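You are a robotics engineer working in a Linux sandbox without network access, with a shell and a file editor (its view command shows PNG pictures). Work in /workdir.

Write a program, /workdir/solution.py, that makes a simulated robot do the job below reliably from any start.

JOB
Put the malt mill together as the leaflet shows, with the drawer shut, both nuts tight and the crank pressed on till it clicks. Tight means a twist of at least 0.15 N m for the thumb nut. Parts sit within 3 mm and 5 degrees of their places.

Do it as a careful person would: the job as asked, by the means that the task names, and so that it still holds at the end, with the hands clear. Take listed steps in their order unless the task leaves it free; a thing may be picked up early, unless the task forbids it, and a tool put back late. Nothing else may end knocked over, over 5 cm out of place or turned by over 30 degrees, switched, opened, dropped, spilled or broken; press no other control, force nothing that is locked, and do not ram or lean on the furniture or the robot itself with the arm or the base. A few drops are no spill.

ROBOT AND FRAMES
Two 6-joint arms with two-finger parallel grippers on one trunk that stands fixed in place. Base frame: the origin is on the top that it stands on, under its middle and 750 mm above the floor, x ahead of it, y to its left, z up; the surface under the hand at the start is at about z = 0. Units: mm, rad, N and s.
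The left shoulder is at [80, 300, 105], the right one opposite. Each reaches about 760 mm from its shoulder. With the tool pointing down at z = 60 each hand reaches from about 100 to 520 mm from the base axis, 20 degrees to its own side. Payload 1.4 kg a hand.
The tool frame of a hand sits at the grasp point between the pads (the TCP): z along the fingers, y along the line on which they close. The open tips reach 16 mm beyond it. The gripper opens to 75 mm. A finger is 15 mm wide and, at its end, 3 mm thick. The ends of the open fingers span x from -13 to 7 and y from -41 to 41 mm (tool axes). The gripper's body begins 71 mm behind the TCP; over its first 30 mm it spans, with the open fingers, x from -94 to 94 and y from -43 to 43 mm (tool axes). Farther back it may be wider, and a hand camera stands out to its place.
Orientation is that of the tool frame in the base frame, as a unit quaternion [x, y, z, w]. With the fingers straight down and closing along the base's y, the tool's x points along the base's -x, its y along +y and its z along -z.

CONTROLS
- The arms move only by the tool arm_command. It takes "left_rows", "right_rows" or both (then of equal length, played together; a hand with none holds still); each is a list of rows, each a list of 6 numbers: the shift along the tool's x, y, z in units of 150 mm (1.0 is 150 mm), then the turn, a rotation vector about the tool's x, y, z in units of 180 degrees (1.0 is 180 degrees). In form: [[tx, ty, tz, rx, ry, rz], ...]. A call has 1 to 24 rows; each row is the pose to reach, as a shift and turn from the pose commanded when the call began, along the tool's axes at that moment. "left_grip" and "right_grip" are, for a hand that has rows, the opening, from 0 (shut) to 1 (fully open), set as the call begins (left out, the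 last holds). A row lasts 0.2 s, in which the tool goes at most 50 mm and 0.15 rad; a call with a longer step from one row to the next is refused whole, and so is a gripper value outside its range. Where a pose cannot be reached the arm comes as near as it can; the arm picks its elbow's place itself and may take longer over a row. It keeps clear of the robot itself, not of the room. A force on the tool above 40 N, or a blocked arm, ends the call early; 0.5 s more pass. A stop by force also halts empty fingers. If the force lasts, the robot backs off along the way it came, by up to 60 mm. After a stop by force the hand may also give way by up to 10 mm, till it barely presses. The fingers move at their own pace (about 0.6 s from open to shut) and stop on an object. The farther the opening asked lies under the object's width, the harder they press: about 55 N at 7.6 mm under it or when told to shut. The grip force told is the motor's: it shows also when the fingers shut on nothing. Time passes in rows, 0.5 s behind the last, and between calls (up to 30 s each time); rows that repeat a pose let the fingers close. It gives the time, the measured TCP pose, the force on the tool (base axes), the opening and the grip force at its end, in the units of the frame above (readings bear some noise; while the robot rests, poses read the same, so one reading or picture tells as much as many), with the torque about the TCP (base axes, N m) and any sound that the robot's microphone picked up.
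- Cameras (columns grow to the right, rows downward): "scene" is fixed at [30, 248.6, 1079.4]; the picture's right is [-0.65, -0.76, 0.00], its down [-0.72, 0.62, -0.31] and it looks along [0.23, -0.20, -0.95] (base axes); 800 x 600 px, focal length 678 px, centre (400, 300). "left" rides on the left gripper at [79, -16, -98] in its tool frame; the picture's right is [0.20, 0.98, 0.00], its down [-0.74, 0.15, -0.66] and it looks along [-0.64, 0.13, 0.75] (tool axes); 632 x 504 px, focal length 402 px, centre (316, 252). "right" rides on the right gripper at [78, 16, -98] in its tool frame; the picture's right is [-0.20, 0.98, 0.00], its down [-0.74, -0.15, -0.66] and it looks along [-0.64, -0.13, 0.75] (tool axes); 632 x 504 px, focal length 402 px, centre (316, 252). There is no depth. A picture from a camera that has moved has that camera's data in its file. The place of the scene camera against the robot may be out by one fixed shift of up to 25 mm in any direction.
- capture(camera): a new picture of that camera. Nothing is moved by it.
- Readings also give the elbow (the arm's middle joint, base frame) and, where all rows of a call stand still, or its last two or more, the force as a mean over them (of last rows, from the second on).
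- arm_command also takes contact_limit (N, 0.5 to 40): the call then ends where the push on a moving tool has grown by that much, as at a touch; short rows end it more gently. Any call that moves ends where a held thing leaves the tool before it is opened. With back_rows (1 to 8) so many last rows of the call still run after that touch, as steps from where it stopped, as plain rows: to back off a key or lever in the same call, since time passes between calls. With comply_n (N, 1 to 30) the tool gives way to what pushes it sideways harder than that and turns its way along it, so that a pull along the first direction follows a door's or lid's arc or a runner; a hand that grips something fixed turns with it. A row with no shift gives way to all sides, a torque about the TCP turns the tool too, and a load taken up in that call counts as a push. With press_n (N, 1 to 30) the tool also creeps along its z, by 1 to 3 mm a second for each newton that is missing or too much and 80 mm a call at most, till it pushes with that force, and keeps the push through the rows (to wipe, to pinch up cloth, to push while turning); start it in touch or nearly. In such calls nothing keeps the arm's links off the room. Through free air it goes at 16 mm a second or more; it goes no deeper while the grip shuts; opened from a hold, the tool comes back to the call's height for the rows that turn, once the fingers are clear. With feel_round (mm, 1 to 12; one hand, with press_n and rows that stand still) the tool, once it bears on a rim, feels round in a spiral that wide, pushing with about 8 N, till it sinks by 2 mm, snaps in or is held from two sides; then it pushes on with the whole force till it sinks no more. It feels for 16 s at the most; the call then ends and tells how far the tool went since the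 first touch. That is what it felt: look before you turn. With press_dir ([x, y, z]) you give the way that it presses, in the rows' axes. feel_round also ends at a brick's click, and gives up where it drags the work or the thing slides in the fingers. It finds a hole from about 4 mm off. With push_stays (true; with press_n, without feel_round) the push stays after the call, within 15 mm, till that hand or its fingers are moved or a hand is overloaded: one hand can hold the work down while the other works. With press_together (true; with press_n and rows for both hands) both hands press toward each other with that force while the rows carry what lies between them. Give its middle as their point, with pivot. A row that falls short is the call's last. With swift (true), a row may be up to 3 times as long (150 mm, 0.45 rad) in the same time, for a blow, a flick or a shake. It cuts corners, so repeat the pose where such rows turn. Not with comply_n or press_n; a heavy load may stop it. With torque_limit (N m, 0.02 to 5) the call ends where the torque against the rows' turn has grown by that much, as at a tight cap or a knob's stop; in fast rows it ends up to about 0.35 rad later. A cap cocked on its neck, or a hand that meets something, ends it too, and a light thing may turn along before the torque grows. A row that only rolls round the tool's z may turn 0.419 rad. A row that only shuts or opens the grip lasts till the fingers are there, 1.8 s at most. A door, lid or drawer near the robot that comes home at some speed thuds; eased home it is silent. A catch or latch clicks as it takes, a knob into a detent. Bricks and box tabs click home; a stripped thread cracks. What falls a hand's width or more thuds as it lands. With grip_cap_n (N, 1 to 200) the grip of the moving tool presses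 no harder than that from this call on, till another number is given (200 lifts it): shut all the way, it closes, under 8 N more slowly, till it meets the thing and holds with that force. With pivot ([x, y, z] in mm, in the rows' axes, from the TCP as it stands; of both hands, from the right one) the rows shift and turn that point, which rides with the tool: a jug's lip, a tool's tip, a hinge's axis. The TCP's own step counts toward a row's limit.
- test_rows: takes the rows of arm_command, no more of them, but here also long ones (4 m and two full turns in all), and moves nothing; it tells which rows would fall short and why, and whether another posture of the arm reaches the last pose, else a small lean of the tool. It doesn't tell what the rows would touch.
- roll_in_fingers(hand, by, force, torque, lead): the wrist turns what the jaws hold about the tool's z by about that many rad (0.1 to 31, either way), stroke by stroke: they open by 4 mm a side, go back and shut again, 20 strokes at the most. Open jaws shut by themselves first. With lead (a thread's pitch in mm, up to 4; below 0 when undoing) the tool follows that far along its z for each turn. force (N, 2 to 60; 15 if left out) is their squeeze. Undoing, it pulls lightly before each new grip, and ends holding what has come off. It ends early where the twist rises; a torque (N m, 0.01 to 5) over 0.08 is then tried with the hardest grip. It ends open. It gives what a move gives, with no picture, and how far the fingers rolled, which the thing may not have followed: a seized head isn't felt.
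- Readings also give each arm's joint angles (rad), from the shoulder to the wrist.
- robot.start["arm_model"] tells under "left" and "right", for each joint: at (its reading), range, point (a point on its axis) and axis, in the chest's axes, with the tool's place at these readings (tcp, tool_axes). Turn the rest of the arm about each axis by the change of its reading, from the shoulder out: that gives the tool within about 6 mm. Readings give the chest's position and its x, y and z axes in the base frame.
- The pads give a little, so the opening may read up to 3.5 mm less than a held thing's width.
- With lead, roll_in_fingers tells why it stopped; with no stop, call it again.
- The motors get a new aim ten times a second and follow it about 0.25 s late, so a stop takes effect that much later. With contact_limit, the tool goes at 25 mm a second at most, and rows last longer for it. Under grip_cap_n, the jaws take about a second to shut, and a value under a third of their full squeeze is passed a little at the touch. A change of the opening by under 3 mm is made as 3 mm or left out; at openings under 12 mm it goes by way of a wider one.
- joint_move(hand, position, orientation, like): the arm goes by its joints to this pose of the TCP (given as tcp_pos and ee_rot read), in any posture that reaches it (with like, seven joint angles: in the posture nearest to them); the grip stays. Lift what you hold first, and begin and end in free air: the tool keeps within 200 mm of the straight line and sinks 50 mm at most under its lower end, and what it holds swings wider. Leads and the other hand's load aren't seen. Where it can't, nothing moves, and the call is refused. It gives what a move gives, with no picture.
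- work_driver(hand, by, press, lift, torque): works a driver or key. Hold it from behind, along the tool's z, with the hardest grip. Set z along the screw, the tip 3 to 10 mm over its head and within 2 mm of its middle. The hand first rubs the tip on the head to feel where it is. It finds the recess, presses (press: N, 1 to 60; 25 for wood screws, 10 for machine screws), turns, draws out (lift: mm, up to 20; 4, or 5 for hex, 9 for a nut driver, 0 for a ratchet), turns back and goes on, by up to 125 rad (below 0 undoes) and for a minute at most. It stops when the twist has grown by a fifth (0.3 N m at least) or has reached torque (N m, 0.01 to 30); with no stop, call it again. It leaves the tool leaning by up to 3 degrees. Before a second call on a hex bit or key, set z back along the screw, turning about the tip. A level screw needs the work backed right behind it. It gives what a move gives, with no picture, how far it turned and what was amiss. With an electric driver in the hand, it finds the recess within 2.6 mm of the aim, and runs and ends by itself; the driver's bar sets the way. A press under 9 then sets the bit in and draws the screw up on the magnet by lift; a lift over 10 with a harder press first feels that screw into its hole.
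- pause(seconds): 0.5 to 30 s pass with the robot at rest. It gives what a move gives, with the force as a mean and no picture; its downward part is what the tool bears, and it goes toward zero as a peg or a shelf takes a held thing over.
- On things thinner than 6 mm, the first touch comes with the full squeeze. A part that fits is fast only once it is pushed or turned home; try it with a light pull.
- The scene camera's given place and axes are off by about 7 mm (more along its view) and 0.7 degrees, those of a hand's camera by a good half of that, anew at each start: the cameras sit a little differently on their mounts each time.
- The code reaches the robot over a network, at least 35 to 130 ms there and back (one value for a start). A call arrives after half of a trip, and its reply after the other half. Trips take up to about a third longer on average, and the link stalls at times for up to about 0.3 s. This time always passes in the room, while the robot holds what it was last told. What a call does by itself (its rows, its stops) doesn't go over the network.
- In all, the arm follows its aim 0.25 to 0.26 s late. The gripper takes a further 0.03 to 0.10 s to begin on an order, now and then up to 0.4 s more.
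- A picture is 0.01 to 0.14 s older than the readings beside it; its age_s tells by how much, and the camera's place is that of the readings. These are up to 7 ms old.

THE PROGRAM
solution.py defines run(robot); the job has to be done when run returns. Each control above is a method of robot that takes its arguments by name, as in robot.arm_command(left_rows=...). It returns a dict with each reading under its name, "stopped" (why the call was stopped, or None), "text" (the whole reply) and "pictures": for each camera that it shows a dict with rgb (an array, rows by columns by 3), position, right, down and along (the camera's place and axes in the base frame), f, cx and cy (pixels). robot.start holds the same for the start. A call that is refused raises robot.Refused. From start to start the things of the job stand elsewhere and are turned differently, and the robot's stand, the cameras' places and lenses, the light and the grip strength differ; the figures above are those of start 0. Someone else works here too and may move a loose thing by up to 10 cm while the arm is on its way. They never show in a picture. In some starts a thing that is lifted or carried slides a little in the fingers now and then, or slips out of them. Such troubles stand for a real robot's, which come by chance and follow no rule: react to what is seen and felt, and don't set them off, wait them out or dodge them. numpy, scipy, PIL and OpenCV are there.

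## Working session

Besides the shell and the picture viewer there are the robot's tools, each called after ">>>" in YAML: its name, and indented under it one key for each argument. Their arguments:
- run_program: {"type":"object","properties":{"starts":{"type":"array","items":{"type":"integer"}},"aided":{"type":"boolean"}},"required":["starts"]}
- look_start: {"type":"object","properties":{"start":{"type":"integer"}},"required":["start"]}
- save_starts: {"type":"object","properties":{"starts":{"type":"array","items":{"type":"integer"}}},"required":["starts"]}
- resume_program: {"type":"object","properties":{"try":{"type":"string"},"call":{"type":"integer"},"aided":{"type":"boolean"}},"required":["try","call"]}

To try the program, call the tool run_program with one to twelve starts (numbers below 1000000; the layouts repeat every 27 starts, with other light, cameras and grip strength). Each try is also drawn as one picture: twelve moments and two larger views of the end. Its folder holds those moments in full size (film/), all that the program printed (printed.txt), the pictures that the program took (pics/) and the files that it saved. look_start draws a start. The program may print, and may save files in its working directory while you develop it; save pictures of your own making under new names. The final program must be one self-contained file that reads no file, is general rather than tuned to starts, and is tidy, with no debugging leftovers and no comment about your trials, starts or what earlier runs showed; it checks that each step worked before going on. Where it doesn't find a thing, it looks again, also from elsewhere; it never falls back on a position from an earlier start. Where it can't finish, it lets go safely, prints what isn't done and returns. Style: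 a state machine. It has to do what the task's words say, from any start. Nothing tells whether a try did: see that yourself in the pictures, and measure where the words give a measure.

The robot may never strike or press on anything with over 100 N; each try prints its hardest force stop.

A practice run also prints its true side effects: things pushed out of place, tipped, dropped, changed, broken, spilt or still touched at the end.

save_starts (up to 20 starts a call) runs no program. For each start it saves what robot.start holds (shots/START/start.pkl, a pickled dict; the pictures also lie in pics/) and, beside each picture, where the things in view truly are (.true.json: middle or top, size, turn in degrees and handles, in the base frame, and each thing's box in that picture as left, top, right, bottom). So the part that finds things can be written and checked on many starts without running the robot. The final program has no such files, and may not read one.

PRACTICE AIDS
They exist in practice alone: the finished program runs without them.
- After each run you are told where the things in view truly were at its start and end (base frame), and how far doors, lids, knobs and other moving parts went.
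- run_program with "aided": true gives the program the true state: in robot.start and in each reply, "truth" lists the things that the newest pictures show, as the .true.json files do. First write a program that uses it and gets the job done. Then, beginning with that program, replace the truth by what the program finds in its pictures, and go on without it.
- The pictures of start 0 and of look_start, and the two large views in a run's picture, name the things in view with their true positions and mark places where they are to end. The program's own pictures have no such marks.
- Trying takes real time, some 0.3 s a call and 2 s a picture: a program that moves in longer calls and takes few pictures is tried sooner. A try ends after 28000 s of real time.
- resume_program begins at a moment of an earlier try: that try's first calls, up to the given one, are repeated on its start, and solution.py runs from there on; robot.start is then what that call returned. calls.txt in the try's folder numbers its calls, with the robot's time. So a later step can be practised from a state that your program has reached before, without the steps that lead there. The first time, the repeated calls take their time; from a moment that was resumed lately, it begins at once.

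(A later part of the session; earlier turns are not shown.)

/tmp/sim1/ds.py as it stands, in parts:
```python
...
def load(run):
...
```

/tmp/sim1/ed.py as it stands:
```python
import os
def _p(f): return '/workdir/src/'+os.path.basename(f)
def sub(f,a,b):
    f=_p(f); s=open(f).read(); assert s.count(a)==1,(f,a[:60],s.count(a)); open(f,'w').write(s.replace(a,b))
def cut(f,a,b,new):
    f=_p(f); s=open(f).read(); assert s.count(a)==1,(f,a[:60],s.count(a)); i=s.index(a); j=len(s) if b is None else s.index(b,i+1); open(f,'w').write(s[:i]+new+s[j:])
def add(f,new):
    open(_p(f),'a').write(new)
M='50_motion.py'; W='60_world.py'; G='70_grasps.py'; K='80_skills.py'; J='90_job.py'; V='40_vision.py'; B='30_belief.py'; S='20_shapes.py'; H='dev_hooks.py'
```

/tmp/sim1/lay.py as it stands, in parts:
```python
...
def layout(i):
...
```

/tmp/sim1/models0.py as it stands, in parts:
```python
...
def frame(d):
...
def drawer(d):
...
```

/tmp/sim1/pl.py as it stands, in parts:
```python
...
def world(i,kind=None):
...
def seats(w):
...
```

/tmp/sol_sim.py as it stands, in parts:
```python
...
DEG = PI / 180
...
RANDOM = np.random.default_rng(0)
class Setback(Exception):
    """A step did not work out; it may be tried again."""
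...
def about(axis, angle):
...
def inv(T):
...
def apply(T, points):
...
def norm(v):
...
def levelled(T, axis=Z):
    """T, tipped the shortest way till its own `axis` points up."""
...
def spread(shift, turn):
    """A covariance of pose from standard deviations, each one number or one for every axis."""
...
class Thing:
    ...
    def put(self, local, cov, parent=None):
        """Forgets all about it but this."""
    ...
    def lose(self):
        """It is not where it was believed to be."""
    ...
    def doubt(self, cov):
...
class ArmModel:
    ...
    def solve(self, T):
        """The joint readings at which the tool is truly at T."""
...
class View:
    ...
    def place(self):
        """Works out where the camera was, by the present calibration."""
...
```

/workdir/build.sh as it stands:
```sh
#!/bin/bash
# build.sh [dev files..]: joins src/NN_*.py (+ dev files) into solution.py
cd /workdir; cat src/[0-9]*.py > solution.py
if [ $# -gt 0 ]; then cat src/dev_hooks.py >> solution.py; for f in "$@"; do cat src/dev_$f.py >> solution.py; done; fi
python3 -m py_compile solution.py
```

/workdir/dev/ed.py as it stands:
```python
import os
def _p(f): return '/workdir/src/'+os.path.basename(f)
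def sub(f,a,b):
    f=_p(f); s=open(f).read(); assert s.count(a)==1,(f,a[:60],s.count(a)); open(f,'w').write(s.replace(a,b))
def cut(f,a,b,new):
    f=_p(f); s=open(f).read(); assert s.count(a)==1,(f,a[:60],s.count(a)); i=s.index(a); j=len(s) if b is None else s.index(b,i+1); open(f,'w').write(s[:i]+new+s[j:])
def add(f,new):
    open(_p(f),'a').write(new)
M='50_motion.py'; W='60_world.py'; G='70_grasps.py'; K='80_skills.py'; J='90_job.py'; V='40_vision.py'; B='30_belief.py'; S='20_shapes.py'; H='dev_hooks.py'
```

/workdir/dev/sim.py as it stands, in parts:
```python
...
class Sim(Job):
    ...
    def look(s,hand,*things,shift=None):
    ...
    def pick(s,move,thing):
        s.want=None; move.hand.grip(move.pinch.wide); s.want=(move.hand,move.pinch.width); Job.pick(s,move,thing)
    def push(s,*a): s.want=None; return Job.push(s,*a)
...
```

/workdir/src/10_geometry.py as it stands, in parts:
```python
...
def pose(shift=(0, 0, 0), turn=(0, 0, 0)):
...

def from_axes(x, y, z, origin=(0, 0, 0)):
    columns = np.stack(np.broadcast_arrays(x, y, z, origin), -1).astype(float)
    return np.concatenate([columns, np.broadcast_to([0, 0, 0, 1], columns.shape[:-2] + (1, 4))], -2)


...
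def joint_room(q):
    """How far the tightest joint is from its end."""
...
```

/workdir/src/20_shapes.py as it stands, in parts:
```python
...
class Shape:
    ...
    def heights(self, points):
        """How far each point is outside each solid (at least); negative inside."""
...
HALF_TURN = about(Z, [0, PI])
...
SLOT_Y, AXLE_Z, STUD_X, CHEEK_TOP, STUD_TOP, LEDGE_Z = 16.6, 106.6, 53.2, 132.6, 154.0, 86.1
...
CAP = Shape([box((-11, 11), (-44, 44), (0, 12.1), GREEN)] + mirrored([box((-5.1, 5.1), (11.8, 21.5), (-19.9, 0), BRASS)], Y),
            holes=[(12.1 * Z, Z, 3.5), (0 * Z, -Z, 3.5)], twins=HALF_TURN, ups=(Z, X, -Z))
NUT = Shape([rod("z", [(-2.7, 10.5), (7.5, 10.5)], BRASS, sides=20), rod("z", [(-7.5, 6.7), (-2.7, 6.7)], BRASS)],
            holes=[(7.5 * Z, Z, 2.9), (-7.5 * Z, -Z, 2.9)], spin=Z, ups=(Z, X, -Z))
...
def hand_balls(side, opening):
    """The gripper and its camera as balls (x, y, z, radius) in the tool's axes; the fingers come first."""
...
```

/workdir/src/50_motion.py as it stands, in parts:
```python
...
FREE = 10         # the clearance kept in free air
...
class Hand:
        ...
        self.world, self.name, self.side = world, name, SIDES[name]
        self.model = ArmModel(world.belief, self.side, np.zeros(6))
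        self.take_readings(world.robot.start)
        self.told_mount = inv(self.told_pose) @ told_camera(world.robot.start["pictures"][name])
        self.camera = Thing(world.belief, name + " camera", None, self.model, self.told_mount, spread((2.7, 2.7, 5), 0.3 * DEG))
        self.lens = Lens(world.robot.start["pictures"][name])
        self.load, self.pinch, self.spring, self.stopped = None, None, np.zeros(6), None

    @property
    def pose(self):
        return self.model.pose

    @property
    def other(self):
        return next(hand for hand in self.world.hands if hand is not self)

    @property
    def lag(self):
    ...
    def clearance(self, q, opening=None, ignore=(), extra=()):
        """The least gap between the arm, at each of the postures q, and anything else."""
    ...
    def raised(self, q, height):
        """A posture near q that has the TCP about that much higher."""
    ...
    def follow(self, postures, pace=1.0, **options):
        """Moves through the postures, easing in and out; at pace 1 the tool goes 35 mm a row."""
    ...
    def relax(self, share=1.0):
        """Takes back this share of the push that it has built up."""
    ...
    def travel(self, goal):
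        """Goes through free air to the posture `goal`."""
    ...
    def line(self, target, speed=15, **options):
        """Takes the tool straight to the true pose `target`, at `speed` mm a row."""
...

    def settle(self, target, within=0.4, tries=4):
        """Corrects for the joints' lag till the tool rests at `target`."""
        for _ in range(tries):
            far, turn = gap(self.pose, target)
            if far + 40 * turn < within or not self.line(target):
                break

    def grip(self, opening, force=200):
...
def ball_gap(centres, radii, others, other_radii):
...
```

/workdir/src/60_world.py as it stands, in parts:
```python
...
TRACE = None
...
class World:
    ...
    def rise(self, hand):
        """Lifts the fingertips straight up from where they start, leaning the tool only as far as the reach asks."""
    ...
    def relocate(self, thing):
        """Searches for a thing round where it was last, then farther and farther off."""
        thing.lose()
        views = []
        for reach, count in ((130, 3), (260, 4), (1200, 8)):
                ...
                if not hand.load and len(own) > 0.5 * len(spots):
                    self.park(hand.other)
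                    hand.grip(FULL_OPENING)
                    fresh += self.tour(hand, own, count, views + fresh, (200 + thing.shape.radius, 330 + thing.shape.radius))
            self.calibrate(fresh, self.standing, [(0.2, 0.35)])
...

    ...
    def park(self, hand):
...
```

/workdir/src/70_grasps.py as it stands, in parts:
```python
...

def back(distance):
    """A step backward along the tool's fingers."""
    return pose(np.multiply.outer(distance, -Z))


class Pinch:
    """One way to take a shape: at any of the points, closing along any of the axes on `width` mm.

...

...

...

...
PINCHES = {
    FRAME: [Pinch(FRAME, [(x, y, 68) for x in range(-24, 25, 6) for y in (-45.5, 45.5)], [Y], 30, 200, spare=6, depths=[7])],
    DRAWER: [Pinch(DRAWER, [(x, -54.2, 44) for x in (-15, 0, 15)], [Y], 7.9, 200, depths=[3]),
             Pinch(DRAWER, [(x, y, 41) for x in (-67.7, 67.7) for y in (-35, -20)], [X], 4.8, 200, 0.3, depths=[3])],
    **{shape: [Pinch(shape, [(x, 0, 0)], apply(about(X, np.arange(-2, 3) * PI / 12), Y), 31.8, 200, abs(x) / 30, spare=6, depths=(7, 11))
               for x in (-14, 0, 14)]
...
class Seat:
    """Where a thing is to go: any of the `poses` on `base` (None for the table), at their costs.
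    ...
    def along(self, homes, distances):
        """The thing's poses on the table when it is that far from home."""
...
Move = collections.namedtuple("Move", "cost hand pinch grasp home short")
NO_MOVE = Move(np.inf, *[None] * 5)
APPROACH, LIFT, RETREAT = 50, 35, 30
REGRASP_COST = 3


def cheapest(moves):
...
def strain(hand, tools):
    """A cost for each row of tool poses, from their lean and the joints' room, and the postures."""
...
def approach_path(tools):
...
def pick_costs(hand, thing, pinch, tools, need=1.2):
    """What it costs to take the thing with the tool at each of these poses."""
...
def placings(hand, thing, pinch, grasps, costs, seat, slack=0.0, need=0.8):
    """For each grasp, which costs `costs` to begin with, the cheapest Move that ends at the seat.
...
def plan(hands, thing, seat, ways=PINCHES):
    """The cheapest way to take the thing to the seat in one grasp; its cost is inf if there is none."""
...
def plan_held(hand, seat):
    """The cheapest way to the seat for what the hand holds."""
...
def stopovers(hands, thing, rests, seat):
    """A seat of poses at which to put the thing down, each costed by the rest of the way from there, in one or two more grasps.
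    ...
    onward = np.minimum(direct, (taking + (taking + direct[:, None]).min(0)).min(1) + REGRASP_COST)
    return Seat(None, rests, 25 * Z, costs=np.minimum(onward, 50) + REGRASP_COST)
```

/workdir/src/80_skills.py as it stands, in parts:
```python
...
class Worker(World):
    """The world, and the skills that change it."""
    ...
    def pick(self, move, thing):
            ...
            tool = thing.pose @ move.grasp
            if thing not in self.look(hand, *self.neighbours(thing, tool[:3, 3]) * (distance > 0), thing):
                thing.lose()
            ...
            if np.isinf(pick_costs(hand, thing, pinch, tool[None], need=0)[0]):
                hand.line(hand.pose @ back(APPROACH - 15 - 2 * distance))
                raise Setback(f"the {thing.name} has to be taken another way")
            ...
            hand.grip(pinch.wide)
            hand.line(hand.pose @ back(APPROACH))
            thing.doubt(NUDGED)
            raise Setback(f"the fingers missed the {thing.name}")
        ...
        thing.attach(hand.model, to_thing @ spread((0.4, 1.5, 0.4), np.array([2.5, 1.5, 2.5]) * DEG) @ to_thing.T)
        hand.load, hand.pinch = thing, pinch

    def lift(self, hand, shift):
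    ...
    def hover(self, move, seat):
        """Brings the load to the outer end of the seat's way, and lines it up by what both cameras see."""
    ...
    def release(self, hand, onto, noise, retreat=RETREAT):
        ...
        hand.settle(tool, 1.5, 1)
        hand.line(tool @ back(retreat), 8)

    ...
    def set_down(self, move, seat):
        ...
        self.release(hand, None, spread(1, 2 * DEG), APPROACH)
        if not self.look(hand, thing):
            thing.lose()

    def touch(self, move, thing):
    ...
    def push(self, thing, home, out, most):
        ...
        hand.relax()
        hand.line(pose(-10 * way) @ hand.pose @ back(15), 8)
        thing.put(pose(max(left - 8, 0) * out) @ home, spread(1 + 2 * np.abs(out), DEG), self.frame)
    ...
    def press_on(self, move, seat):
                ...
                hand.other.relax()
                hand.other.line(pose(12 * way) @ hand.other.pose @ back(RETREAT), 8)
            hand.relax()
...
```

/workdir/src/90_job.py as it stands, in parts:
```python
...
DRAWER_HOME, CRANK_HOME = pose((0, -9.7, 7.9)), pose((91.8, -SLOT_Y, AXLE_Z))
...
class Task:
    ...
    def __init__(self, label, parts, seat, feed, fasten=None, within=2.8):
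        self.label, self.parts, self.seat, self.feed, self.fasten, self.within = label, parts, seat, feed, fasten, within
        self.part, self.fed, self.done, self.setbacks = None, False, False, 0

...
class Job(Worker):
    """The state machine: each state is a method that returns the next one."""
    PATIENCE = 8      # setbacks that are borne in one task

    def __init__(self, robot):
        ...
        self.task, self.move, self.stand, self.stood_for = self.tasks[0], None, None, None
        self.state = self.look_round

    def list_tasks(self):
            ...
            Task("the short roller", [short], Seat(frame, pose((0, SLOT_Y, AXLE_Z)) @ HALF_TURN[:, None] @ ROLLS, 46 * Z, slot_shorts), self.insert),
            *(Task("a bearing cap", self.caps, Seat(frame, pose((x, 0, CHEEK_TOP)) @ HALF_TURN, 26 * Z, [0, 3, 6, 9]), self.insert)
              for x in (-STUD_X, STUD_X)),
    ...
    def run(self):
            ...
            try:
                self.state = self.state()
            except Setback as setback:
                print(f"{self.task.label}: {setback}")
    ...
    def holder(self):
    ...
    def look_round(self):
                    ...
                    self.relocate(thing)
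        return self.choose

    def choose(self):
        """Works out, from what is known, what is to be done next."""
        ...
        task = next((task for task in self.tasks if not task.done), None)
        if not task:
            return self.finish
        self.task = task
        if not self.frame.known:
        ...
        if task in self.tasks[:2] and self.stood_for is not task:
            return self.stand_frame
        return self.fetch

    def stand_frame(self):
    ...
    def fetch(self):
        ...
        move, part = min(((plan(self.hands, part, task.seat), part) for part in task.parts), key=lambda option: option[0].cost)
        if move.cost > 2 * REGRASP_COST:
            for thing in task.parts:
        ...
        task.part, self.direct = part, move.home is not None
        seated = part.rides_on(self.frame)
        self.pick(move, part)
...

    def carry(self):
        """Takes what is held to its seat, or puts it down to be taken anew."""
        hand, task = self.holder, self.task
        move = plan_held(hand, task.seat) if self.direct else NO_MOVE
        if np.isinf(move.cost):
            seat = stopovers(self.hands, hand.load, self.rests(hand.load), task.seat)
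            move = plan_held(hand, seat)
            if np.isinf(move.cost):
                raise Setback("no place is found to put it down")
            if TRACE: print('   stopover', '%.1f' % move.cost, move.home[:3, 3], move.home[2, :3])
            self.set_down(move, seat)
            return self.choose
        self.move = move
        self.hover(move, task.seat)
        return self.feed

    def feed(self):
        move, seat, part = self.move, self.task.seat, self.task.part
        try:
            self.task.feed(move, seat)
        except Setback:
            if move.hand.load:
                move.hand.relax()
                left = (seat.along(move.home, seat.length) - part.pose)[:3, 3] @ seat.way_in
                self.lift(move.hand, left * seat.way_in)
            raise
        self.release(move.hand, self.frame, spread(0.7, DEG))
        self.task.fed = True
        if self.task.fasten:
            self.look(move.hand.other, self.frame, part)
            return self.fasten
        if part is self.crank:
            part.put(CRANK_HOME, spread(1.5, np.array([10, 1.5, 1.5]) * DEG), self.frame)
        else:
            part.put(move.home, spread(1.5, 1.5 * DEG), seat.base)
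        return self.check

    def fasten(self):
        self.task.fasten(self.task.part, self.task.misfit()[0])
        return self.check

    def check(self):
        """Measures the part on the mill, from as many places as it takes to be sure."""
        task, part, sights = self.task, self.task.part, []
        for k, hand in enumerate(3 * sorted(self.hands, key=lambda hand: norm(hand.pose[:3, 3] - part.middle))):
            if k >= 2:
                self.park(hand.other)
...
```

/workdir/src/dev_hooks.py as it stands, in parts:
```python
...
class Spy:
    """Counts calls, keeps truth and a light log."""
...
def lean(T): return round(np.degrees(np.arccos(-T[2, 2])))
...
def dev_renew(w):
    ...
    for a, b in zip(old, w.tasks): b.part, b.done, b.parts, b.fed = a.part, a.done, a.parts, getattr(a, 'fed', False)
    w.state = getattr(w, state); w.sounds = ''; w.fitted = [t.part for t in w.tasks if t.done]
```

```bash
cd /workdir; cat > dev/e1.py <<'E'
from ed import *
sub(M,'''    def settle(self, target''','''    def withdraw(self, tool, distance):
        """Draws the fingers straight back from the pose `tool`; what the arm cannot do of that, it goes up instead."""
        postures = self.model.solve(tool @ back(np.linspace(0, distance, 9)[1:]))
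        postures = [self.model.q, *postures[np.cumprod(joint_room(postures) > -0.01) > 0]]
        self.follow([*postures, self.raised(postures[-1], distance * (9 - len(postures)) / 8)], 0.25)

    def settle(self, target''')
cut(G,'def back(distance):','class Pinch:','')
sub('10_geometry.py','def from_axes(','''def back(distance):
    """A step backward along a tool's fingers."""
    return pose(np.multiply.outer(distance, -Z))


def from_axes(''')
sub(K,'hand.line(hand.pose @ back(APPROACH - 15 - 2 * distance))','hand.withdraw(hand.pose, APPROACH - 15 - 2 * distance)')
sub(K,'''            hand.line(hand.pose @ back(APPROACH))
''','''            hand.withdraw(hand.pose, APPROACH)
''')
sub(K,'hand.line(tool @ back(retreat), 8)','hand.withdraw(tool, retreat)')
sub(K,'hand.line(pose(-10 * way) @ hand.pose @ back(15), 8)','hand.withdraw(pose(-8 * way) @ hand.pose, 20)')
sub(K,'hand.other.line(pose(12 * way) @ hand.other.pose @ back(RETREAT), 8)','hand.other.withdraw(pose(8 * way) @ hand.other.pose, RETREAT)')
sub(J,'26 * Z, [0, 3, 6, 9])','26 * Z, [0, 3, 6, 9, 12, 15])')
E
cd dev; python3 e1.py; cd ..; ./build.sh 0; cd dev; export OMP_NUM_THREADS=1 OPENBLAS_NUM_THREADS=1
(timeout 550 python3 sim.py "[2,15,19]" > s1.txt 2>&1 &) ; timeout 550 python3 sim.py "[12,21,5]" > s2.txt 2>&1; sleep 5; python3 summ.py s1.txt s2.txt
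```

```text
2: @298,-11,-80d draL1.3/8 @228,-21,-20d driR0.9/8 shoL2.8/31 capR1.9/15 !a bearing cap: no grasp is found !a bearing cap: no grasp is found !a bearing cap: no grasp is found !a bearing cap: no grasp is found !a bearing cap: no grasp is found !a bearing cap: no grasp is found !a bearing cap: no grasp is found !a bearing cap: no grasp is found !Not done: a bearing cap, a thumb nut, a thumb nut, the crank, the hopp   71 s
15: @319,104,-69d draL1.4/0 @189,64,-9d driR1.0/8 shoL2.2/15 capR1.7/23 !a bearing cap: no grasp is found !a bearing cap: no grasp is found !a bearing cap: no grasp is found !a bearing cap: no grasp is found !a bearing cap: no grasp is found !a bearing cap: no grasp is found !a bearing cap: no grasp is found !a bearing cap: no grasp is found !Not done: a bearing cap, a thumb nut, a thumb nut, the crank, the hopp   59 s
19: @351,-4,-92 draL2.9/22 @191,-4,-12d driR1.0/8 shoL2.8/31 capR1.8/15 !a bearing cap: no grasp is found !a bearing cap: no grasp is found !a bearing cap: no grasp is found !a bearing cap: no grasp is found !a bearing cap: no grasp is found !a bearing cap: no grasp is found !a bearing cap: no grasp is found !a bearing cap: no grasp is found !Not done: a bearing cap, a thumb nut, a thumb nut, the crank, the hopp   58 s

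12: @298,-56,-83d draL1.4/8 @278,-56,-32d driR1.0/8 shoR3.3/15 capR5.5/0* capR1.6/15 !a bearing cap: no grasp is found !a bearing cap: no grasp is found !a bearing cap: no grasp is found !a bearing cap: no grasp is found !a bearing cap: no grasp is found !a bearing cap: no grasp is found !a bearing cap: no grasp is found !a bearing cap: no grasp is found !Not done: a bearing cap, a thumb nut, a thumb nut, the crank, the hopp   80 s
21: @302,3,-75d draL1.2/8 @202,-7,-15d driR0.9/8 shoL2.8/31 capR1.9/15 !a bearing cap: no grasp is found !a bearing cap: no grasp is found !a bearing cap: no grasp is found !a bearing cap: no grasp is found !a bearing cap: no grasp is found !a bearing cap: no grasp is found !a bearing cap: no grasp is found !a bearing cap: no grasp is found !Not done: a bearing cap, a thumb nut, a thumb nut, the crank, the hopp   74 s
5: @299,97,-86d draL1.3/8 @189,47,-6dd driR0.9/8 shoL2.2/15 capR1.6/15 capL2.3/15 nutL1.9/15(l119) nutR1.9/23(l135) craR3.1/30 hopL1.6/45 lidL1.3/38   30 s
```

```bash
cd /workdir/dev; cat > b1.py <<'E'
from pl import *
w=world(15); 
for c in w.caps: print(c.pose.round(2))
cap=w.caps[0]
for (x,y,yaw) in ((189,64,-9),(228,-21,-20),(278,-56,-32)):
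  w.frame.put(pose((x,y,0),(0,0,yaw*DEG)),0)
  for t in (w.drawer,*w.rollers): t.put(None,0)
  for sx in (-STUD_X,STUD_X):
    seat=Seat(w.frame, pose((sx, 0, CHEEK_TOP)) @ HALF_TURN, 26 * Z, [0,3,6,9,12,15,18])
    for hand in w.hands:
      for k,p in enumerate(PINCHES[CAP]):
        if k<2: continue
        tools=seat.along(seat.poses[:,None],np.array([15.]))@p.tools
        r=joint_room(hand.model.solve(tools)).max(0)
        ms=placings(hand,cap,p,p.tools,np.zeros(len(p.tools)),seat,slack=5)
        ok=[m for m in ms if np.isfinite(m.cost)]
        print((x,y,yaw),sx,hand.name,k,len(p.tools),'reach',(r>.03).sum(),'ok',len(ok),sorted({(tuple(m.grasp[:3,2].round(1)),m.short) for m in ok})[:8])
E
python3 b1.py 2>&1 | sed 's/np.float64//g' | cut -c1-260
```

```text
[[  0.   -0.9  -0.5 428.1]
 [  0.    0.5  -0.9 -25.4]
 [  1.    0.    0.   11. ]
 [  0.    0.    0.    1. ]]
[[   0.3    0.9    0.   396. ]
 [  -0.9    0.3    0.  -120. ]
 [   0.     0.     1.    28.9]
 [   0.     0.     0.     1. ]]
(189, 64, -9) -53.2 left 2 148 reach 10 ok 0 []
(189, 64, -9) -53.2 left 3 78 reach 0 ok 0 []
(189, 64, -9) -53.2 right 2 148 reach 62 ok 10 [(((-0.6), (0.8), (0.0)), (12.0)), (((-0.5), (0.9), (0.0)), (18.0)), (((-0.4), (0.9), (0.0)), (12.0)), (((-0.3), (1.0), (0.0)), (12.0)), (((-0.1), (1.0), (0.0)), (12.0)), (((0.1), (-1.0), (0.0)), (12.0)), (((0.3),
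(189, 64, -9) -53.2 right 3 78 reach 0 ok 0 []
(189, 64, -9) 53.2 left 2 148 reach 28 ok 2 [(((-0.4), (0.9), (0.0)), (12.0)), (((0.4), (-0.9), (0.0)), (12.0))]
(189, 64, -9) 53.2 left 3 78 reach 0 ok 0 []
(189, 64, -9) 53.2 right 2 148 reach 84 ok 28 [(((-0.9), (-0.5), (0.0)), (12.0)), (((-0.5), (0.9), (0.0)), (12.0)), (((-0.4), (-0.9), (0.0)), (15.0)), (((-0.4), (0.9), (0.0)), (12.0)), (((-0.3), (-1.0), (0.0)), (12.0)), (((-0.3), (1.0), (0.0)), (12.0)), (((-0.
(189, 64, -9) 53.2 right 3 78 reach 0 ok 0 []
(228, -21, -20) -53.2 left 2 148 reach 46 ok 6 [(((-0.4), (0.9), (0.0)), (12.0)), (((-0.3), (1.0), (0.0)), (12.0)), (((-0.1), (1.0), (0.0)), (12.0)), (((0.1), (-1.0), (0.0)), (12.0)), (((0.3), (-1.0), (0.0)), (12.0)), (((0.4), (-0.9), (0.0)), (12.0))]
(228, -21, -20) -53.2 left 3 78 reach 0 ok 0 []
(228, -21, -20) -53.2 right 2 148 reach 20 ok 2 [(((-0.4), (0.9), (0.0)), (15.0)), (((0.4), (-0.9), (0.0)), (15.0))]
(228, -21, -20) -53.2 right 3 78 reach 0 ok 0 []
(228, -21, -20) 53.2 left 2 148 reach 102 ok 22 [(((-0.9), (0.4), (0.0)), (12.0)), (((-0.9), (0.5), (0.0)), (12.0)), (((-0.8), (0.6), (0.0)), (12.0)), (((-0.7), (0.7), (0.0)), (12.0)), (((-0.6), (0.8), (0.0)), (12.0)), (((-0.5), (0.9), (0.0)), (12.0)), (((-0.4
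(228, -21, -20) 53.2 left 3 78 reach 0 ok 0 []
(228, -21, -20) 53.2 right 2 148 reach 46 ok 12 [(((-0.9), (-0.4), (0.0)), (12.0)), (((-0.4), (0.9), (0.0)), (15.0)), (((-0.3), (1.0), (0.0)), (12.0)), (((-0.1), (1.0), (0.0)), (12.0)), (((-0.0), (-1.0), (0.0)), (12.0)), (((0.0), (1.0), (0.0)), (12.0)), (((0.1
(228, -21, -20) 53.2 right 3 78 reach 0 ok 0 []
(278, -56, -32) -53.2 left 2 148 reach 102 ok 32 [(((-1.0), (-0.3), (0.0)), (12.0)), (((-1.0), (-0.1), (0.0)), (12.0)), (((-0.9), (-0.4), (0.0)), (12.0)), (((-0.9), (0.5), (0.0)), (12.0)), (((-0.9), (0.5), (0.0)), (18.0)), (((-0.8), (0.6), (0.0)), (12.0)), (((
(278, -56, -32) -53.2 left 3 78 reach 0 ok 0 []
(278, -56, -32) -53.2 right 2 148 reach 20 ok 2 [(((-0.4), (0.9), (0.0)), (18.0)), (((0.4), (-0.9), (0.0)), (18.0))]
(278, -56, -32) -53.2 right 3 78 reach 0 ok 0 []
(278, -56, -32) 53.2 left 2 148 reach 114 ok 24 [(((-0.9), (0.4), (0.0)), (12.0)), (((-0.9), (0.5), (0.0)), (12.0)), (((-0.8), (0.6), (0.0)), (12.0)), (((-0.7), (0.7), (0.0)), (12.0)), (((-0.6), (0.8), (0.0)), (12.0)), (((-0.5), (0.9), (0.0)), (12.0)), (((-0.4
(278, -56, -32) 53.2 left 3 78 reach 0 ok 0 []
(278, -56, -32) 53.2 right 2 148 reach 44 ok 12 [(((-0.4), (0.9), (0.0)), (12.0)), (((-0.4), (0.9), (0.0)), (18.0)), (((-0.3), (1.0), (0.0)), (12.0)), (((-0.1), (1.0), (0.0)), (12.0)), (((-0.0), (-1.0), (0.0)), (12.0)), (((0.0), (1.0), (0.0)), (12.0)), (((0.1)
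(278, -56, -32) 53.2 right 3 78 reach 0 ok 0 []
```

```bash
cd /workdir; cat > dev/e2.py <<'E'
from ed import *
sub(J,'26 * Z, [0, 3, 6, 9, 12, 15])','26 * Z, [0, 3, 6, 9])')
add(G,'''

Handover = collections.namedtuple("Handover", "cost giving taking place")
NO_HANDOVER = Handover(np.inf, None, None, None)
MEETING_LOW, MEETING_HIGH = (200, -120, 200), (420, 120, 380)
HANDS_APART = 30


def handover(thing, holds, seat):
    """The cheapest way to pass the thing in mid-air from one of the `holds`, Moves of one hand, to the other hand and so to the seat."""
    def few(moves):
        moves = sorted((move for move in moves if np.isfinite(move.cost)), key=lambda move: move.cost)
        return moves[:40] + moves[40:240:5]

    def hands_at(moves):
        balls = np.array([hand_balls(move.hand.side, round(move.pinch.wide)) for move in moves])
        balls = balls[:, (balls[0, :, 3] > 0) | (np.arange(balls.shape[1]) % 3 == 0)]
        return apply(np.array([move.grasp for move in moves]), balls[..., :3]), balls[0, :, 3]

    holds, best = few(holds), NO_HANDOVER
    takes = holds and few(move for pinch in PINCHES[thing.shape]
                          for move in placings(holds[0].hand.other, thing, pinch, pinch.tools, np.full(len(pinch.tools), pinch.cost), seat, 3))
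    if not takes:
        return best
    (centres, radii), theirs = hands_at(holds), hands_at(takes)
    apart = np.array([ball_gap(own[None], radii, *theirs) for own in centres])
    costs = np.add.outer([move.cost for move in holds], [move.cost for move in takes]) + REGRASP_COST
    costs += np.where(apart > HANDS_APART, 10 / np.maximum(apart - HANDS_APART + 5, 5), np.inf)
    places = pose(RANDOM.uniform(MEETING_LOW, MEETING_HIGH, (3000, 3)), Rotation.from_quat(RANDOM.normal(size=(3000, 4))).as_rotvec())
    for k in np.argsort(costs, axis=None)[:20]:
        pair = holds[k // len(takes)], takes[k % len(takes)]
        if costs.flat[k] + 0.5 > best.cost:
            break
        postures = [move.hand.model.solve(places[:, None] @ move.grasp @ back(np.array([0, APPROACH]))) for move in pair]
        room = np.minimum(*(joint_room(q).min(1) for q in postures))
        rows = np.argsort(-room)[:min((room > 0.1).sum(), 20)]
        if len(rows):
            free = np.minimum(*(move.hand.clearance(q[rows, 0], move.pinch.wide, [thing, move.hand.other]) for move, q in zip(pair, postures)))
            arms = [move.hand.balls(q[rows, 0], move.pinch.wide) for move, q in zip(pair, postures)]
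            more = np.where((free > 2 * FREE) & (ball_gap(*arms[0], *arms[1]) > HANDS_APART - 6), 0.1 / room[rows], np.inf)
            best = cheapest([best, Handover(costs.flat[k] + more.min(), *pair, places[rows[more.argmin()]])])
    return best


def plan_handover(hand, thing, seat):
    """The cheapest way for this hand to pick the thing up and for the other to take it on to the seat."""
    return handover(thing, [Move(cost + pinch.cost, hand, pinch, grasp, None, 0) for pinch in PINCHES[thing.shape]
                            for cost, grasp in zip(pick_costs(hand, thing, pinch, thing.pose @ pinch.tools), pinch.tools)], seat)
''')
E
cd dev; python3 e2.py; cd ..; ./build.sh 0; cd dev; cat > b2.py <<'E'
from pl import *
out=[]
for i,(x,y,yaw) in {2:(228,-21,-20),15:(189,64,-9),19:(191,-4,-12),12:(278,-56,-32),21:(202,-7,-15)}.items():
  w=world(i); w.frame.put(pose((x,y,0),(0,0,yaw*DEG)),0)
  for t,seat,end in seats(w)[:3]: t.put(end,0,w.frame)
  cap=min(w.caps,key=lambda c:c.pose[2,2]); other=[c for c in w.caps if c is not cap][0]; other.put(pose((-STUD_X,0,CHEEK_TOP)),0,w.frame)
  seat=Seat(w.frame, pose((STUD_X, 0, CHEEK_TOP)) @ HALF_TURN, 26 * Z, [0,3,6,9])
  for hand in w.hands:
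    t0=time.time(); h=plan_handover(hand,cap,seat)
    print(i,hand.name,'%.1f'%h.cost,'%.1fs'%(time.time()-t0),*([] if not h.giving else ['give',PINCHES[CAP].index(h.giving.pinch),h.giving.grasp[:3,3],h.giving.grasp[:3,2],'%.1f'%h.giving.cost,'take',h.taking.grasp[:3,3],h.taking.grasp[:3,2],'%.1f'%h.taking.cost,h.place[:3,3]]))
    if h.giving: out.append([(m.hand.name,h.place@m.grasp,m.pinch.wide,m.pinch.width) for m in (h.giving,h.taking)])
import pickle; pickle.dump(out,open('ho.pkl','wb'))
E
python3 b2.py
```

```text
2 left 8.5 2.9s give 2 [  8.7 -39.    6. ] [-0.9  0.5  0. ] 2.4 take [ 0.  40.3 13.9] [ 0.  -0.8 -0.6] 2.4 [407.   22.7 359.5]
2 right 8.2 3.7s give 2 [ 9.9 32.7  6. ] [-1.   0.1  0. ] 2.0 take [  0.  -36.5  17.3] [ 0.   0.5 -0.9] 2.1 [334.6  47.  277. ]
15 left inf 3.0s
15 right 7.6 3.2s give 2 [10. 34.  6.] [-1.  0.  0.] 2.0 take [  0.  -33.4  18.6] [ 0.   0.3 -1. ] 1.9 [392.1  91.6 354.5]
19 left inf 0.2s
19 right 7.0 2.5s give 2 [10. 34.  6.] [-1.  0.  0.] 1.6 take [  0. -35.  18.] [ 0.   0.4 -0.9] 1.8 [395.2 -99.5 313.4]
12 left inf 0.0s
12 right 8.7 3.7s give 1 [ 0. 30. -7.] [0. 0. 1.] 1.3 take [  0.  -36.7  14.7] [ 0.   0.6 -0.8] 3.7 [313.6  12.5 350.3]
21 left 7.6 2.4s give 1 [  0.  -36.5  -5.3] [0.  0.5 0.9] 2.0 take [ 0.  33.4 18.6] [ 0.  -0.3 -1. ] 1.7 [235.3 -48.7 330.5]
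21 right 6.8 3.4s give 1 [  0. -30.  -7.] [ 0. -0.  1.] 1.2 take [ 0. 35. 18.] [ 0.  -0.4 -0.9] 1.9 [259.7  10.  279.7]
```

```bash
cd /workdir; cat > src/dev_h.py <<'E'
def run(robot):
    w = Worker(Spy(robot)); H = {h.name: h for h in w.hands}
    for h in w.hands: w.rise(h)
    for h in w.hands: w.park(h)
    for (a, A, _, wa), (b, B, wb, _) in pickle.load(open('/workdir/dev/ho.pkl', 'rb')):
        a, b = H[a], H[b]
        def g(): return round(ball_gap(*a.balls(a.model.q[None]), *b.balls(b.model.q[None]))[0])
        try:
            a.grip(wa); b.grip(wb); a.travel(a.model.solve(A)); b.travel(b.model.solve(B @ back(50))); print('near', g(), end=' ')
            for d in (15, 0, -15, -25):
                b.line(B @ back(d), 10); print(d, 'gap', g(), 'tcp', round(norm(a.pose[:3, 3] - b.pose[:3, 3])), end='; ')
        except Setback as e: print('XX', str(e)[:200], end='')
        print()
        try:
            b.withdraw(b.pose, 60); w.park(b); w.park(a)
        except Setback as e: print('YY', str(e)[:200])
E
./build.sh h
```

```text
(no output)
```

>>> run_program:
  starts: [0]

```text
start 0: the program ran to its end; ended at 207 s after 82 calls; force stops 0; side effects: none; picture: runs/043_start0/film.png
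truly, at the start (base frame, mm): malt mill frame middle [344.0, 25.0, 77.0], turned 21.0 degrees; short roller middle [265.0, -267.0, 30.0], turned -90.0 degrees; drive roller middle [288.0, -332.0, 30.0], turned -90.0 degrees; bearing cap middle [440.0, -200.0, 28.0], turned -90.0 degrees; bearing cap middle [440.0, -255.0, 28.0], turned -90.0 degrees; mill hopper middle [404.0, 217.0, 80.0], turned -94.0 degrees; hopper lid middle [450.0, 407.0, 36.0], turned -103.0 degrees; grist drawer middle [244.0, 274.0, 36.0], turned -94.0 degrees; thumb nut middle [395.0, -145.0, 9.0], turned 5.0 degrees; thumb nut middle [333.0, -191.0, 16.0], turned -26.0 degrees; mill crank middle [442.0, -344.0, 19.0], turned 0.0 degrees; roller board middle [350.0, -275.0, 20.0], turned -90.0 degrees; hopper board middle [329.0, 298.0, 9.0], turned -94.0 degrees; malt mill leaflet middle [639.0, 73.0, 133.0], turned -94.0 degrees
truly, at the end (base frame, mm): malt mill frame middle [344.0, 25.0, 77.0], turned 21.0 degrees; short roller middle [265.0, -267.0, 30.0], turned -90.0 degrees; drive roller middle [288.0, -332.0, 30.0], turned -90.0 degrees; bearing cap middle [440.0, -200.0, 28.0], turned -90.0 degrees; bearing cap middle [440.0, -255.0, 28.0], turned -90.0 degrees; mill hopper middle [404.0, 217.0, 80.0], turned -94.0 degrees; hopper lid middle [450.0, 407.0, 36.0], turned -103.0 degrees; grist drawer middle [244.0, 274.0, 36.0], turned -94.0 degrees; thumb nut middle [395.0, -145.0, 9.0], turned 5.0 degrees; thumb nut middle [333.0, -191.0, 16.0], turned -26.0 degrees; mill crank middle [442.0, -344.0, 19.0], turned 0.0 degrees; hopper board middle [329.0, 298.0, 9.0], turned -94.0 degrees; roller board middle [350.0, -275.0, 20.0], turned -90.0 degrees
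near 88 15 gap 59 tcp 96; 0 gap 47 tcp 83; -15 gap 34 tcp 69; -25 gap 27 tcp 62; 
near 61 15 gap 50 tcp 80; 0 gap 42 tcp 69; -15 gap 36 tcp 62; -25 gap 34 tcp 58; 
near 70 15 gap 46 tcp 75; 0 gap 36 tcp 68; -15 gap 25 tcp 62; -25 gap 18 tcp 59; 
near 75 15 gap 48 tcp 76; 0 gap 38 tcp 66; -15 gap 27 tcp 59; -25 gap 20 tcp 56; 
near 83 15 gap 57 tcp 83; 0 gap 45 tcp 69; -15 gap 36 tcp 58; -25 gap 27 tcp 48; 
near 76 15 gap 55 tcp 86; 0 gap 42 tcp 73; -15 gap 33 tcp 66; -25 gap 27 tcp 63; 
near 82 15 gap 57 tcp 83; 0 gap 47 tcp 71; -15 gap 36 tcp 62; -25 gap 29 tcp 57;
```

```bash
cd /workdir
cat > dev/e3.py <<'E'
from ed import *
cut(G,'def plan_handover(hand',None,'''def plan_handover(hand, thing, seat):
    """The Move with which this hand best picks the thing up for the other to take it on, costed to the seat."""
    best = handover(thing, [Move(cost + pinch.cost, hand, pinch, grasp, None, 0) for pinch in PINCHES[thing.shape]
                            for cost, grasp in zip(pick_costs(hand, thing, pinch, thing.pose @ pinch.tools), pinch.tools)], seat)
    return best.giving._replace(cost=best.cost)
''')
sub(G,'Handover(np.inf, None, None, None)','Handover(np.inf, NO_MOVE, NO_MOVE, None)')
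sub(G,'''    return Seat(None, rests, 25 * Z, costs=np.minimum(onward, 50) + REGRASP_COST)''',
'''    # A nut may be let go tipped, which lets the hand turn it farther over; it then drops flat.
    tips, rests = np.array([0, -1, 1] if thing.shape is NUT else [0]), rests.reshape(-1, 1, 4, 4)
    tipped = rests @ about(Y, 18 * DEG * tips)
    lowest = apply(tipped, thing.shape.corners)[..., 2].min(-1)
    tipped[..., 2, 3] += lowest[:, :1] - lowest
    return Seat(None, tipped, 25 * Z, costs=np.add.outer(np.minimum(onward, NO_WAY) + REGRASP_COST, 0.5 * np.abs(tips)).ravel())''')
sub(G,'REGRASP_COST = 3\n','REGRASP_COST, NO_WAY = 3, 50\n')
sub(K,'''        self.park(hand.other)
        hand.grip(pinch.wide)
''','''        if not hand.other.load:
            self.park(hand.other)
        hand.grip(pinch.wide)
''')
sub(K,'''* (distance > 0), thing):''','''* (distance > 0), thing) and not hand.other.load:''')
sub(K,'''        hand.load, hand.pinch = thing, pinch
''','''        hand.load, hand.pinch, hand.other.load = thing, pinch, None

    def pass_over(self, passing):
        giver, thing = passing.giving.hand, passing.giving.hand.load
        self.park(giver.other)
        giver.travel(giver.model.solve(passing.place @ inv(thing.local)))
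        self.pick(passing.taking, thing)
        giver.grip(giver.pinch.wide)
        giver.withdraw(giver.pose, APPROACH)
        self.look(giver.other, thing)
''')
sub(K,'''        if not self.look(hand, thing):
            thing.lose()
''','''        thing.local = levelled(thing.pose, max(thing.shape.ups, key=lambda up: thing.pose[2, :3] @ up))
        if not self.look(hand, thing):
            thing.lose()
''')
cut(J,'        if move.cost > 2 * REGRASP_COST:','        seated = ','''        for thing in task.parts if move.cost > 2 * REGRASP_COST else []:
            option = cheapest([plan(self.hands, thing, stopovers(self.hands, thing, self.rests(thing), task.seat)),
                               *(plan_handover(hand, thing, task.seat) for hand in self.hands)])
            if option.cost < min(move.cost, NO_WAY):
                move, part = option, thing
        if not move.hand:
            raise Setback("no grasp is found")
        if TRACE: print('   fetch', part.name, '%.1f' % move.cost, move.hand.name, move.grasp[:3, 3], 'lean', lean(part.pose @ move.grasp), 'stopover' if move.cost > 6 else move.short)
        task.part, self.misses = part, 0
''')
cut(J,'    def carry(self):','    def fasten(self):','''    def carry(self):
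        """Takes what is held to its seat; if that cannot be done well, passes it to the other hand or puts it down to be taken anew."""
        hand, thing, seat = self.holder, self.holder.load, self.task.seat
        self.move = plan_held(hand, seat) if self.misses < 2 else NO_MOVE
        if self.move.cost > 2 * REGRASP_COST:
            rests = stopovers(self.hands, thing, self.rests(thing), seat)
            stopover = plan_held(hand, rests)
            passing = handover(thing, [Move(0, hand, hand.pinch, inv(thing.local), None, 0)] * (self.misses < 2), seat)
            if TRACE: print('   regrasp %.1f stopover %.1f passing %.1f' % (self.move.cost, stopover.cost, passing.cost), *([stopover.home[:3, 3], stopover.home[2, :3]] if stopover.hand else []))
            if passing.cost < min(stopover.cost, self.move.cost):
                self.misses += 1
                self.pass_over(passing)
                self.misses = 0
                return self.carry
            if stopover.cost < self.move.cost:
                self.set_down(stopover, rests)
                return self.choose
        if np.isinf(self.move.cost):
            raise Setback("no place is found to put it down")
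        self.misses += 1
        self.hover(self.move, seat)
        return self.feed

    def feed(self):
        task, move, seat, part = self.task, self.move, self.task.seat, self.task.part
        try:
            task.feed(move, seat)
        except Setback:
            if move.hand.load:
                move.hand.relax()
                left = (seat.along(move.home, seat.length) - part.pose)[:3, 3] @ seat.way_in
                self.lift(move.hand, left * seat.way_in)
            raise
        task.fed = True
        self.release(move.hand, self.frame, spread(0.7, DEG))
        if task.fasten:
            self.look(move.hand.other, self.frame, part)
            return self.fasten
        if part is self.crank:
            part.put(CRANK_HOME, spread(1.5, np.array([10, 1.5, 1.5]) * DEG), self.frame)
        else:
            part.put(move.home, spread(1.5, 1.5 * DEG), seat.base)
        return self.check

''')
sub(J,'''        task, part, sights = self.task, self.task.part, []
''','''        task, part, sights = self.task, self.task.part, []
        task.done, self.fitted = False, [thing for thing in self.fitted if thing is not part]
''')
sub(J,'''        if not task:
            return self.finish
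''','''        if not task and self.task is not self.tasks[0]:
            self.task = self.tasks[0]      # the drawer may have crept out meanwhile
            self.drawer.doubt(spread((0.3, 2, 0.3), 0.3 * DEG))
            return self.check
        if not task:
            return self.finish
''')
sub(J,'''    PATIENCE = 8      # setbacks that are borne in one task
''','''    PATIENCE = 90     # the effort spent on one task: a state counts 1, a setback 8
''')
cut(J,'            try:\n                self.state = self.state()','    @property\n    def holder','''            self.task.effort += 1
            try:
                self.state = self.state()
            except Setback as setback:
                print(f"{self.task.label}: {setback}")
                self.task.effort += 8
                self.state = self.choose
            if self.task.effort > self.PATIENCE and self.state == self.choose and not self.task.done:
                self.state = self.give_up

''')
sub(J,'self.done, self.setbacks = ','self.done, self.effort = ')
sub(J,'''        self.state = self.look_round
''','''        self.misses = 0      # how often the present grasp has been tried at the seat
        self.state = self.look_round
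''')
sub(J,"        return self.stand_frame\n\n    def fetch","        return self.choose\n\n    def fetch")
sub(H,"    w.state = getattr(w, state);","    w.misses = 0; w.state = getattr(w, state);")
E
cd dev; python3 e3.py; cd ..; ./build.sh 0; cd dev; export OMP_NUM_THREADS=1 OPENBLAS_NUM_THREADS=1
sed -i 's/        s.want=None; move.hand.grip(move.pinch.wide); s.want=(move.hand,move.pinch.width); Job.pick(s,move,thing)/        s.held=s.__dict__.get("want") if move.hand.other.load else None; s.want=None; move.hand.grip(move.pinch.wide); s.want=(move.hand,move.pinch.width); Job.pick(s,move,thing)/; s/            if r\[h.name+._gripper_width.\]==0 and getattr(s,.want.,None) and s.want\[0\] is h: r\[h.name+._gripper_width.\]=s.want\[1\]/            for want in (getattr(s,"want",None),getattr(s,"held",None) if h.load else None):\n                if r[h.name+"_gripper_width"]==0 and want and want[0] is h: r[h.name+"_gripper_width"]=want[1]/' sim.py
sed -i "s/        elif re.match(r'\\\\s+drag/        elif m:=re.match(r'\\\\s+regrasp (\\\\S+) stopover (\\\\S+) passing (\\\\S+)',l): out+='[%s s%s p%s]'%m.groups()\n&/" summ.py
(timeout 570 python3 sim.py "[2,15,19,13]" > s1.txt 2>&1 &) ; timeout 570 python3 sim.py "[12,21,20,22]" > s2.txt 2>&1; sleep 5; python3 summ.py s1.txt s2.txt
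```

```text
2: @298,-11,-80d draL1.3/8 @228,-21,-20d driR0.9/8 shoL2.8/31 capR1.9/15 capR7.9/16*[inf s53.7 p6.2] nutR1.7/23(l105) nutR1.6/15(r140) craR2.8/22 hopL2.1/52 lidL1.5/38   54 s
15: @319,104,-69d draL1.4/0 @189,64,-9d driR1.0/8 shoL2.2/15 capR1.7/23 capR7.7/0*[inf s53.5 p5.7] nutL1.8/15(l130) nutR2.4/38(l140) craR3.1/30 hopL1.7/45 lidL1.6/38   47 s
19: @351,-4,-92 draL2.9/22 @191,-4,-12d driR1.0/8 shoL2.8/31 capR1.8/15 capR7.0/0*[inf s53.5 p5.4] nutR2.2/30(l105) !a thumb nut: no grasp is found !a thumb nut: no grasp is found !a thumb nut: no grasp is found !a thumb nut: no grasp is found !a thumb nut: no grasp is found !a thumb nut: no grasp is found !a thumb nut: no grasp is found !a thumb nut: no grasp is found !a thumb nut: no grasp is found !a thumb nut: no grasp is found !Not done: a thumb nut, the crank, the hopper, the lid.   88 s
13: @334,56,-75d draL1.3/23 @194,16,-15d driR0.9/8 shoL2.5/30 capR2.0/15 capR2.3/15 nutR2.1/30(l115) !a thumb nut: no grasp is found !a thumb nut: no grasp is found !a thumb nut: no grasp is found !a thumb nut: no grasp is found !a thumb nut: no grasp is found !a thumb nut: no grasp is found !a thumb nut: no grasp is found !a thumb nut: no grasp is found !a thumb nut: no grasp is found !a thumb nut: no grasp is found !Not done: a thumb nut, the crank, the hopper, the lid.   70 s

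12: @298,-56,-83d draL1.4/8 @278,-56,-32d driR1.0/8 shoR3.3/15 capR5.5/0[inf s5.0 pinf] capR1.6/15 capR10.0/0*[inf s53.8 p8.8] nutR1.5/15(r140) nutR1.9/15(r135) craR2.8/22 hopR2.3/45 lidL1.5/38   77 s
21: @302,3,-75d draL1.2/8 @202,-7,-15d driR0.9/8 shoL2.8/31 capR1.9/15 capR6.9/8*[inf s53.8 p5.8] nutR2.2/30(l105) nutR1.6/23(r135) craR2.8/22 hopL1.8/45 lidL1.5/38   46 s
20: @297,-28,-110d draL1.4/23 @227,-8,-20d driR1.4/31 shoL2.7/30 capR1.8/15 capR1.8/15 nutR2.2/30(l110) !a thumb nut: no grasp is found !a thumb nut: no grasp is found !a thumb nut: no grasp is found !a thumb nut: no grasp is found !a thumb nut: no grasp is found !a thumb nut: no grasp is found !a thumb nut: no grasp is found !a thumb nut: no grasp is found !a thumb nut: no grasp is found !a thumb nut: no grasp is found !Not done: a thumb nut, the crank, the hopper, the lid.   71 s
22: @333,87,-92d draL1.9/38 @183,57,-2dd driR1.0/8 shoL2.2/15 capR2.0/15 capR2.1/23 nutL2.1/23(l124) !a thumb nut: no grasp is found !a thumb nut: no grasp is found !a thumb nut: no grasp is found !a thumb nut: no grasp is found !a thumb nut: no grasp is found !a thumb nut: no grasp is found !a thumb nut: no grasp is found !a thumb nut: no grasp is found !a thumb nut: no grasp is found !a thumb nut: no grasp is found !Not done: a thumb nut, the crank, the hopper, the lid.   77 s
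```

```bash
cd /workdir/dev; cat > b3.py <<'E'
from pl import *
for i in (13,19,20,22):
  w=world(i); nut=min(w.nuts,key=lambda c:c.pose[2,2]); p=PINCHES[NUT][0]
  print(i,[t for t in layout(i) if 'nut' in t['name'] and t['tilt']>60],nut.pose.round(2)[:3],len(p.tools))
  tools=nut.pose@p.tools
  for hand in w.hands:
    c=pick_costs(hand,nut,p,tools); ok=np.isfinite(c)
    print('  ',hand.name,ok.sum(),sorted({round(np.degrees(np.arccos(-g[2,2]))) for g in p.tools[ok]}))
print(sorted({round(np.degrees(np.arccos(-g[2,2]))) for g in p.tools}))
E
python3 b3.py
```

```text
13 [{'name': 'thumb nut', 'centre': [438.0, -90.0, 10.0], 'size': [22.0, 21.0, 15.0], 'yaw': -179.0, 'tilt': 90, 'foot_top_z': [-4.0, 25.0], 'box': [500, 343, 513, 357]}] [[ -0.   0.   1. 438.]
 [ -0.  -1.   0. -90.]
 [  1.   0.   0.  10.]] 2304
   left 0 []
   right 0 []
19 [{'name': 'thumb nut', 'centre': [231.0, -139.0, 10.0], 'size': [22.0, 21.0, 15.0], 'yaw': 5.0, 'tilt': 90, 'foot_top_z': [-3.0, 24.0], 'box': [492, 314, 504, 326]}] [[   0.    -0.1   -1.   231. ]
 [   0.     1.    -0.1 -139. ]
 [   1.     0.     0.    10. ]] 2304
   left 0 []
   right 0 []
20 [{'name': 'thumb nut', 'centre': [176.0, -141.0, 10.0], 'size': [22.0, 21.0, 15.0], 'yaw': 4.0, 'tilt': 90, 'foot_top_z': [0.0, 21.0], 'box': [438, 285, 454, 301]}] [[   0.    -0.1   -1.   176. ]
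 [   0.     1.    -0.1 -141. ]
 [   1.     0.     0.    10. ]] 2304
   left 0 []
   right 0 []
22 [{'name': 'thumb nut', 'centre': [238.0, -43.0, 10.0], 'size': [22.0, 21.0, 15.0], 'yaw': 176.0, 'tilt': 90, 'foot_top_z': [-4.0, 25.0], 'box': [472, 262, 486, 276]}] [[ -0.   -0.1   1.  238. ]
 [  0.   -1.   -0.1 -43. ]
 [  1.    0.    0.   10. ]] 2304
   left 0 []
   right 0 []
[0, 8, 15, 22, 23, 30, 38, 45, 52, 60, 68, 75, 82, 83, 90, 97, 98, 105, 112, 113, 120, 128, 135, 142, 150, 157, 158, 165, 172, 180]
```

```bash
cd /workdir/dev; cat > b3.py <<'E'
from pl import *
for i in (13,19,20,22):
  w=world(i); nut=min(w.nuts,key=lambda c:abs(c.pose[2,2])); p=PINCHES[NUT][0]
  tools=nut.pose@p.tools
  print(i,[ (t.name,t.pose[:3,3].round()) for t in w.things if t.known and t is not nut and t.shape.heights(apply(inv(t.pose),nut.middle)[None]).min()<30])
  for hand in w.hands:
    c,q=strain(hand,approach_path(tools)); ok=np.isfinite(c)
    if ok.any():
      r=hand.clearance(q[ok,0],p.wide,[nut,hand.other]); k=np.argsort(-r)[:3]
      print('  ',hand.name,ok.sum(),r[k],p.tools[ok][k,:3,2],p.tools[ok][k,:3,3])
E
python3 b3.py
```

```text
13 [('roller board', array([ 350., -225.,    0.])), ('cap 2', array([366., -96.,  20.]))]
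   left 282 [-1.7 -2.3 -2.7] [[-0.9  0.2  0.3]
 [-0.9  0.2  0.4]
 [-0.8  0.2  0.5]] [[10.3 -2.7 -0.4]
 [ 9.8 -2.6 -1.8]
 [ 9.2 -2.5 -3.1]]
   right 207 [-1.7 -2.  -2.2] [[-0.9  0.2  0.3]
 [-1.   0.   0. ]
 [-0.9  0.2  0.4]] [[10.3 -2.7 -0.4]
 [ 8.  -0.   2.4]
 [ 9.8 -2.6 -1.8]]
19 [('roller board', array([ 350., -275.,    0.]))]
   left 333 [-1.5 -1.8 -1.9] [[-0.9 -0.2 -0.3]
 [-0.9 -0.2 -0.3]
 [-0.9 -0.2 -0.4]] [[10.3  2.7  5.2]
 [10.3  2.7  5.2]
 [ 9.8  2.6  6.6]]
   right 311 [-1.7 -1.9 -2.2] [[-0.9 -0.2 -0.3]
 [-0.9 -0.2 -0.4]
 [-0.8 -0.2 -0.5]] [[10.3  2.7  5.2]
 [ 9.8  2.6  6.6]
 [ 9.2  2.5  7.9]]
20 [('roller board', array([ 299., -277.,    0.]))]
   left 324 [-1.  -1.5 -1.8] [[-1.  -0.3 -0.1]
 [-0.9 -0.2 -0.3]
 [-0.9 -0.2 -0.3]] [[10.5  2.8  3.8]
 [10.3  2.7  5.2]
 [10.3  2.7  5.2]]
   right 394 [-0.4 -1.  -1.5] [[-1.  -0.3  0. ]
 [-1.  -0.3 -0.1]
 [-0.9 -0.2 -0.3]] [[10.6  2.8  2.4]
 [10.5  2.8  3.8]
 [10.3  2.7  5.2]]
22 [('roller board', array([ 342., -184.,    0.]))]
   left 347 [-0.4 -0.4 -0.5] [[-1.   0.3  0. ]
 [-0.9  0.   0.5]
 [-0.9  0.   0.4]] [[10.6 -2.8  2.4]
 [ 9.5 -0.  -3.1]
 [10.2 -0.  -1.8]]
   right 327 [-0.3 -0.4 -0.7] [[-1.   0.3  0. ]
 [-1.   0.3 -0. ]
 [-1.   0.  -0.1]] [[10.6 -2.8  2.4]
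 [10.6 -2.8  2.4]
 [10.9 -0.   3.8]]
```

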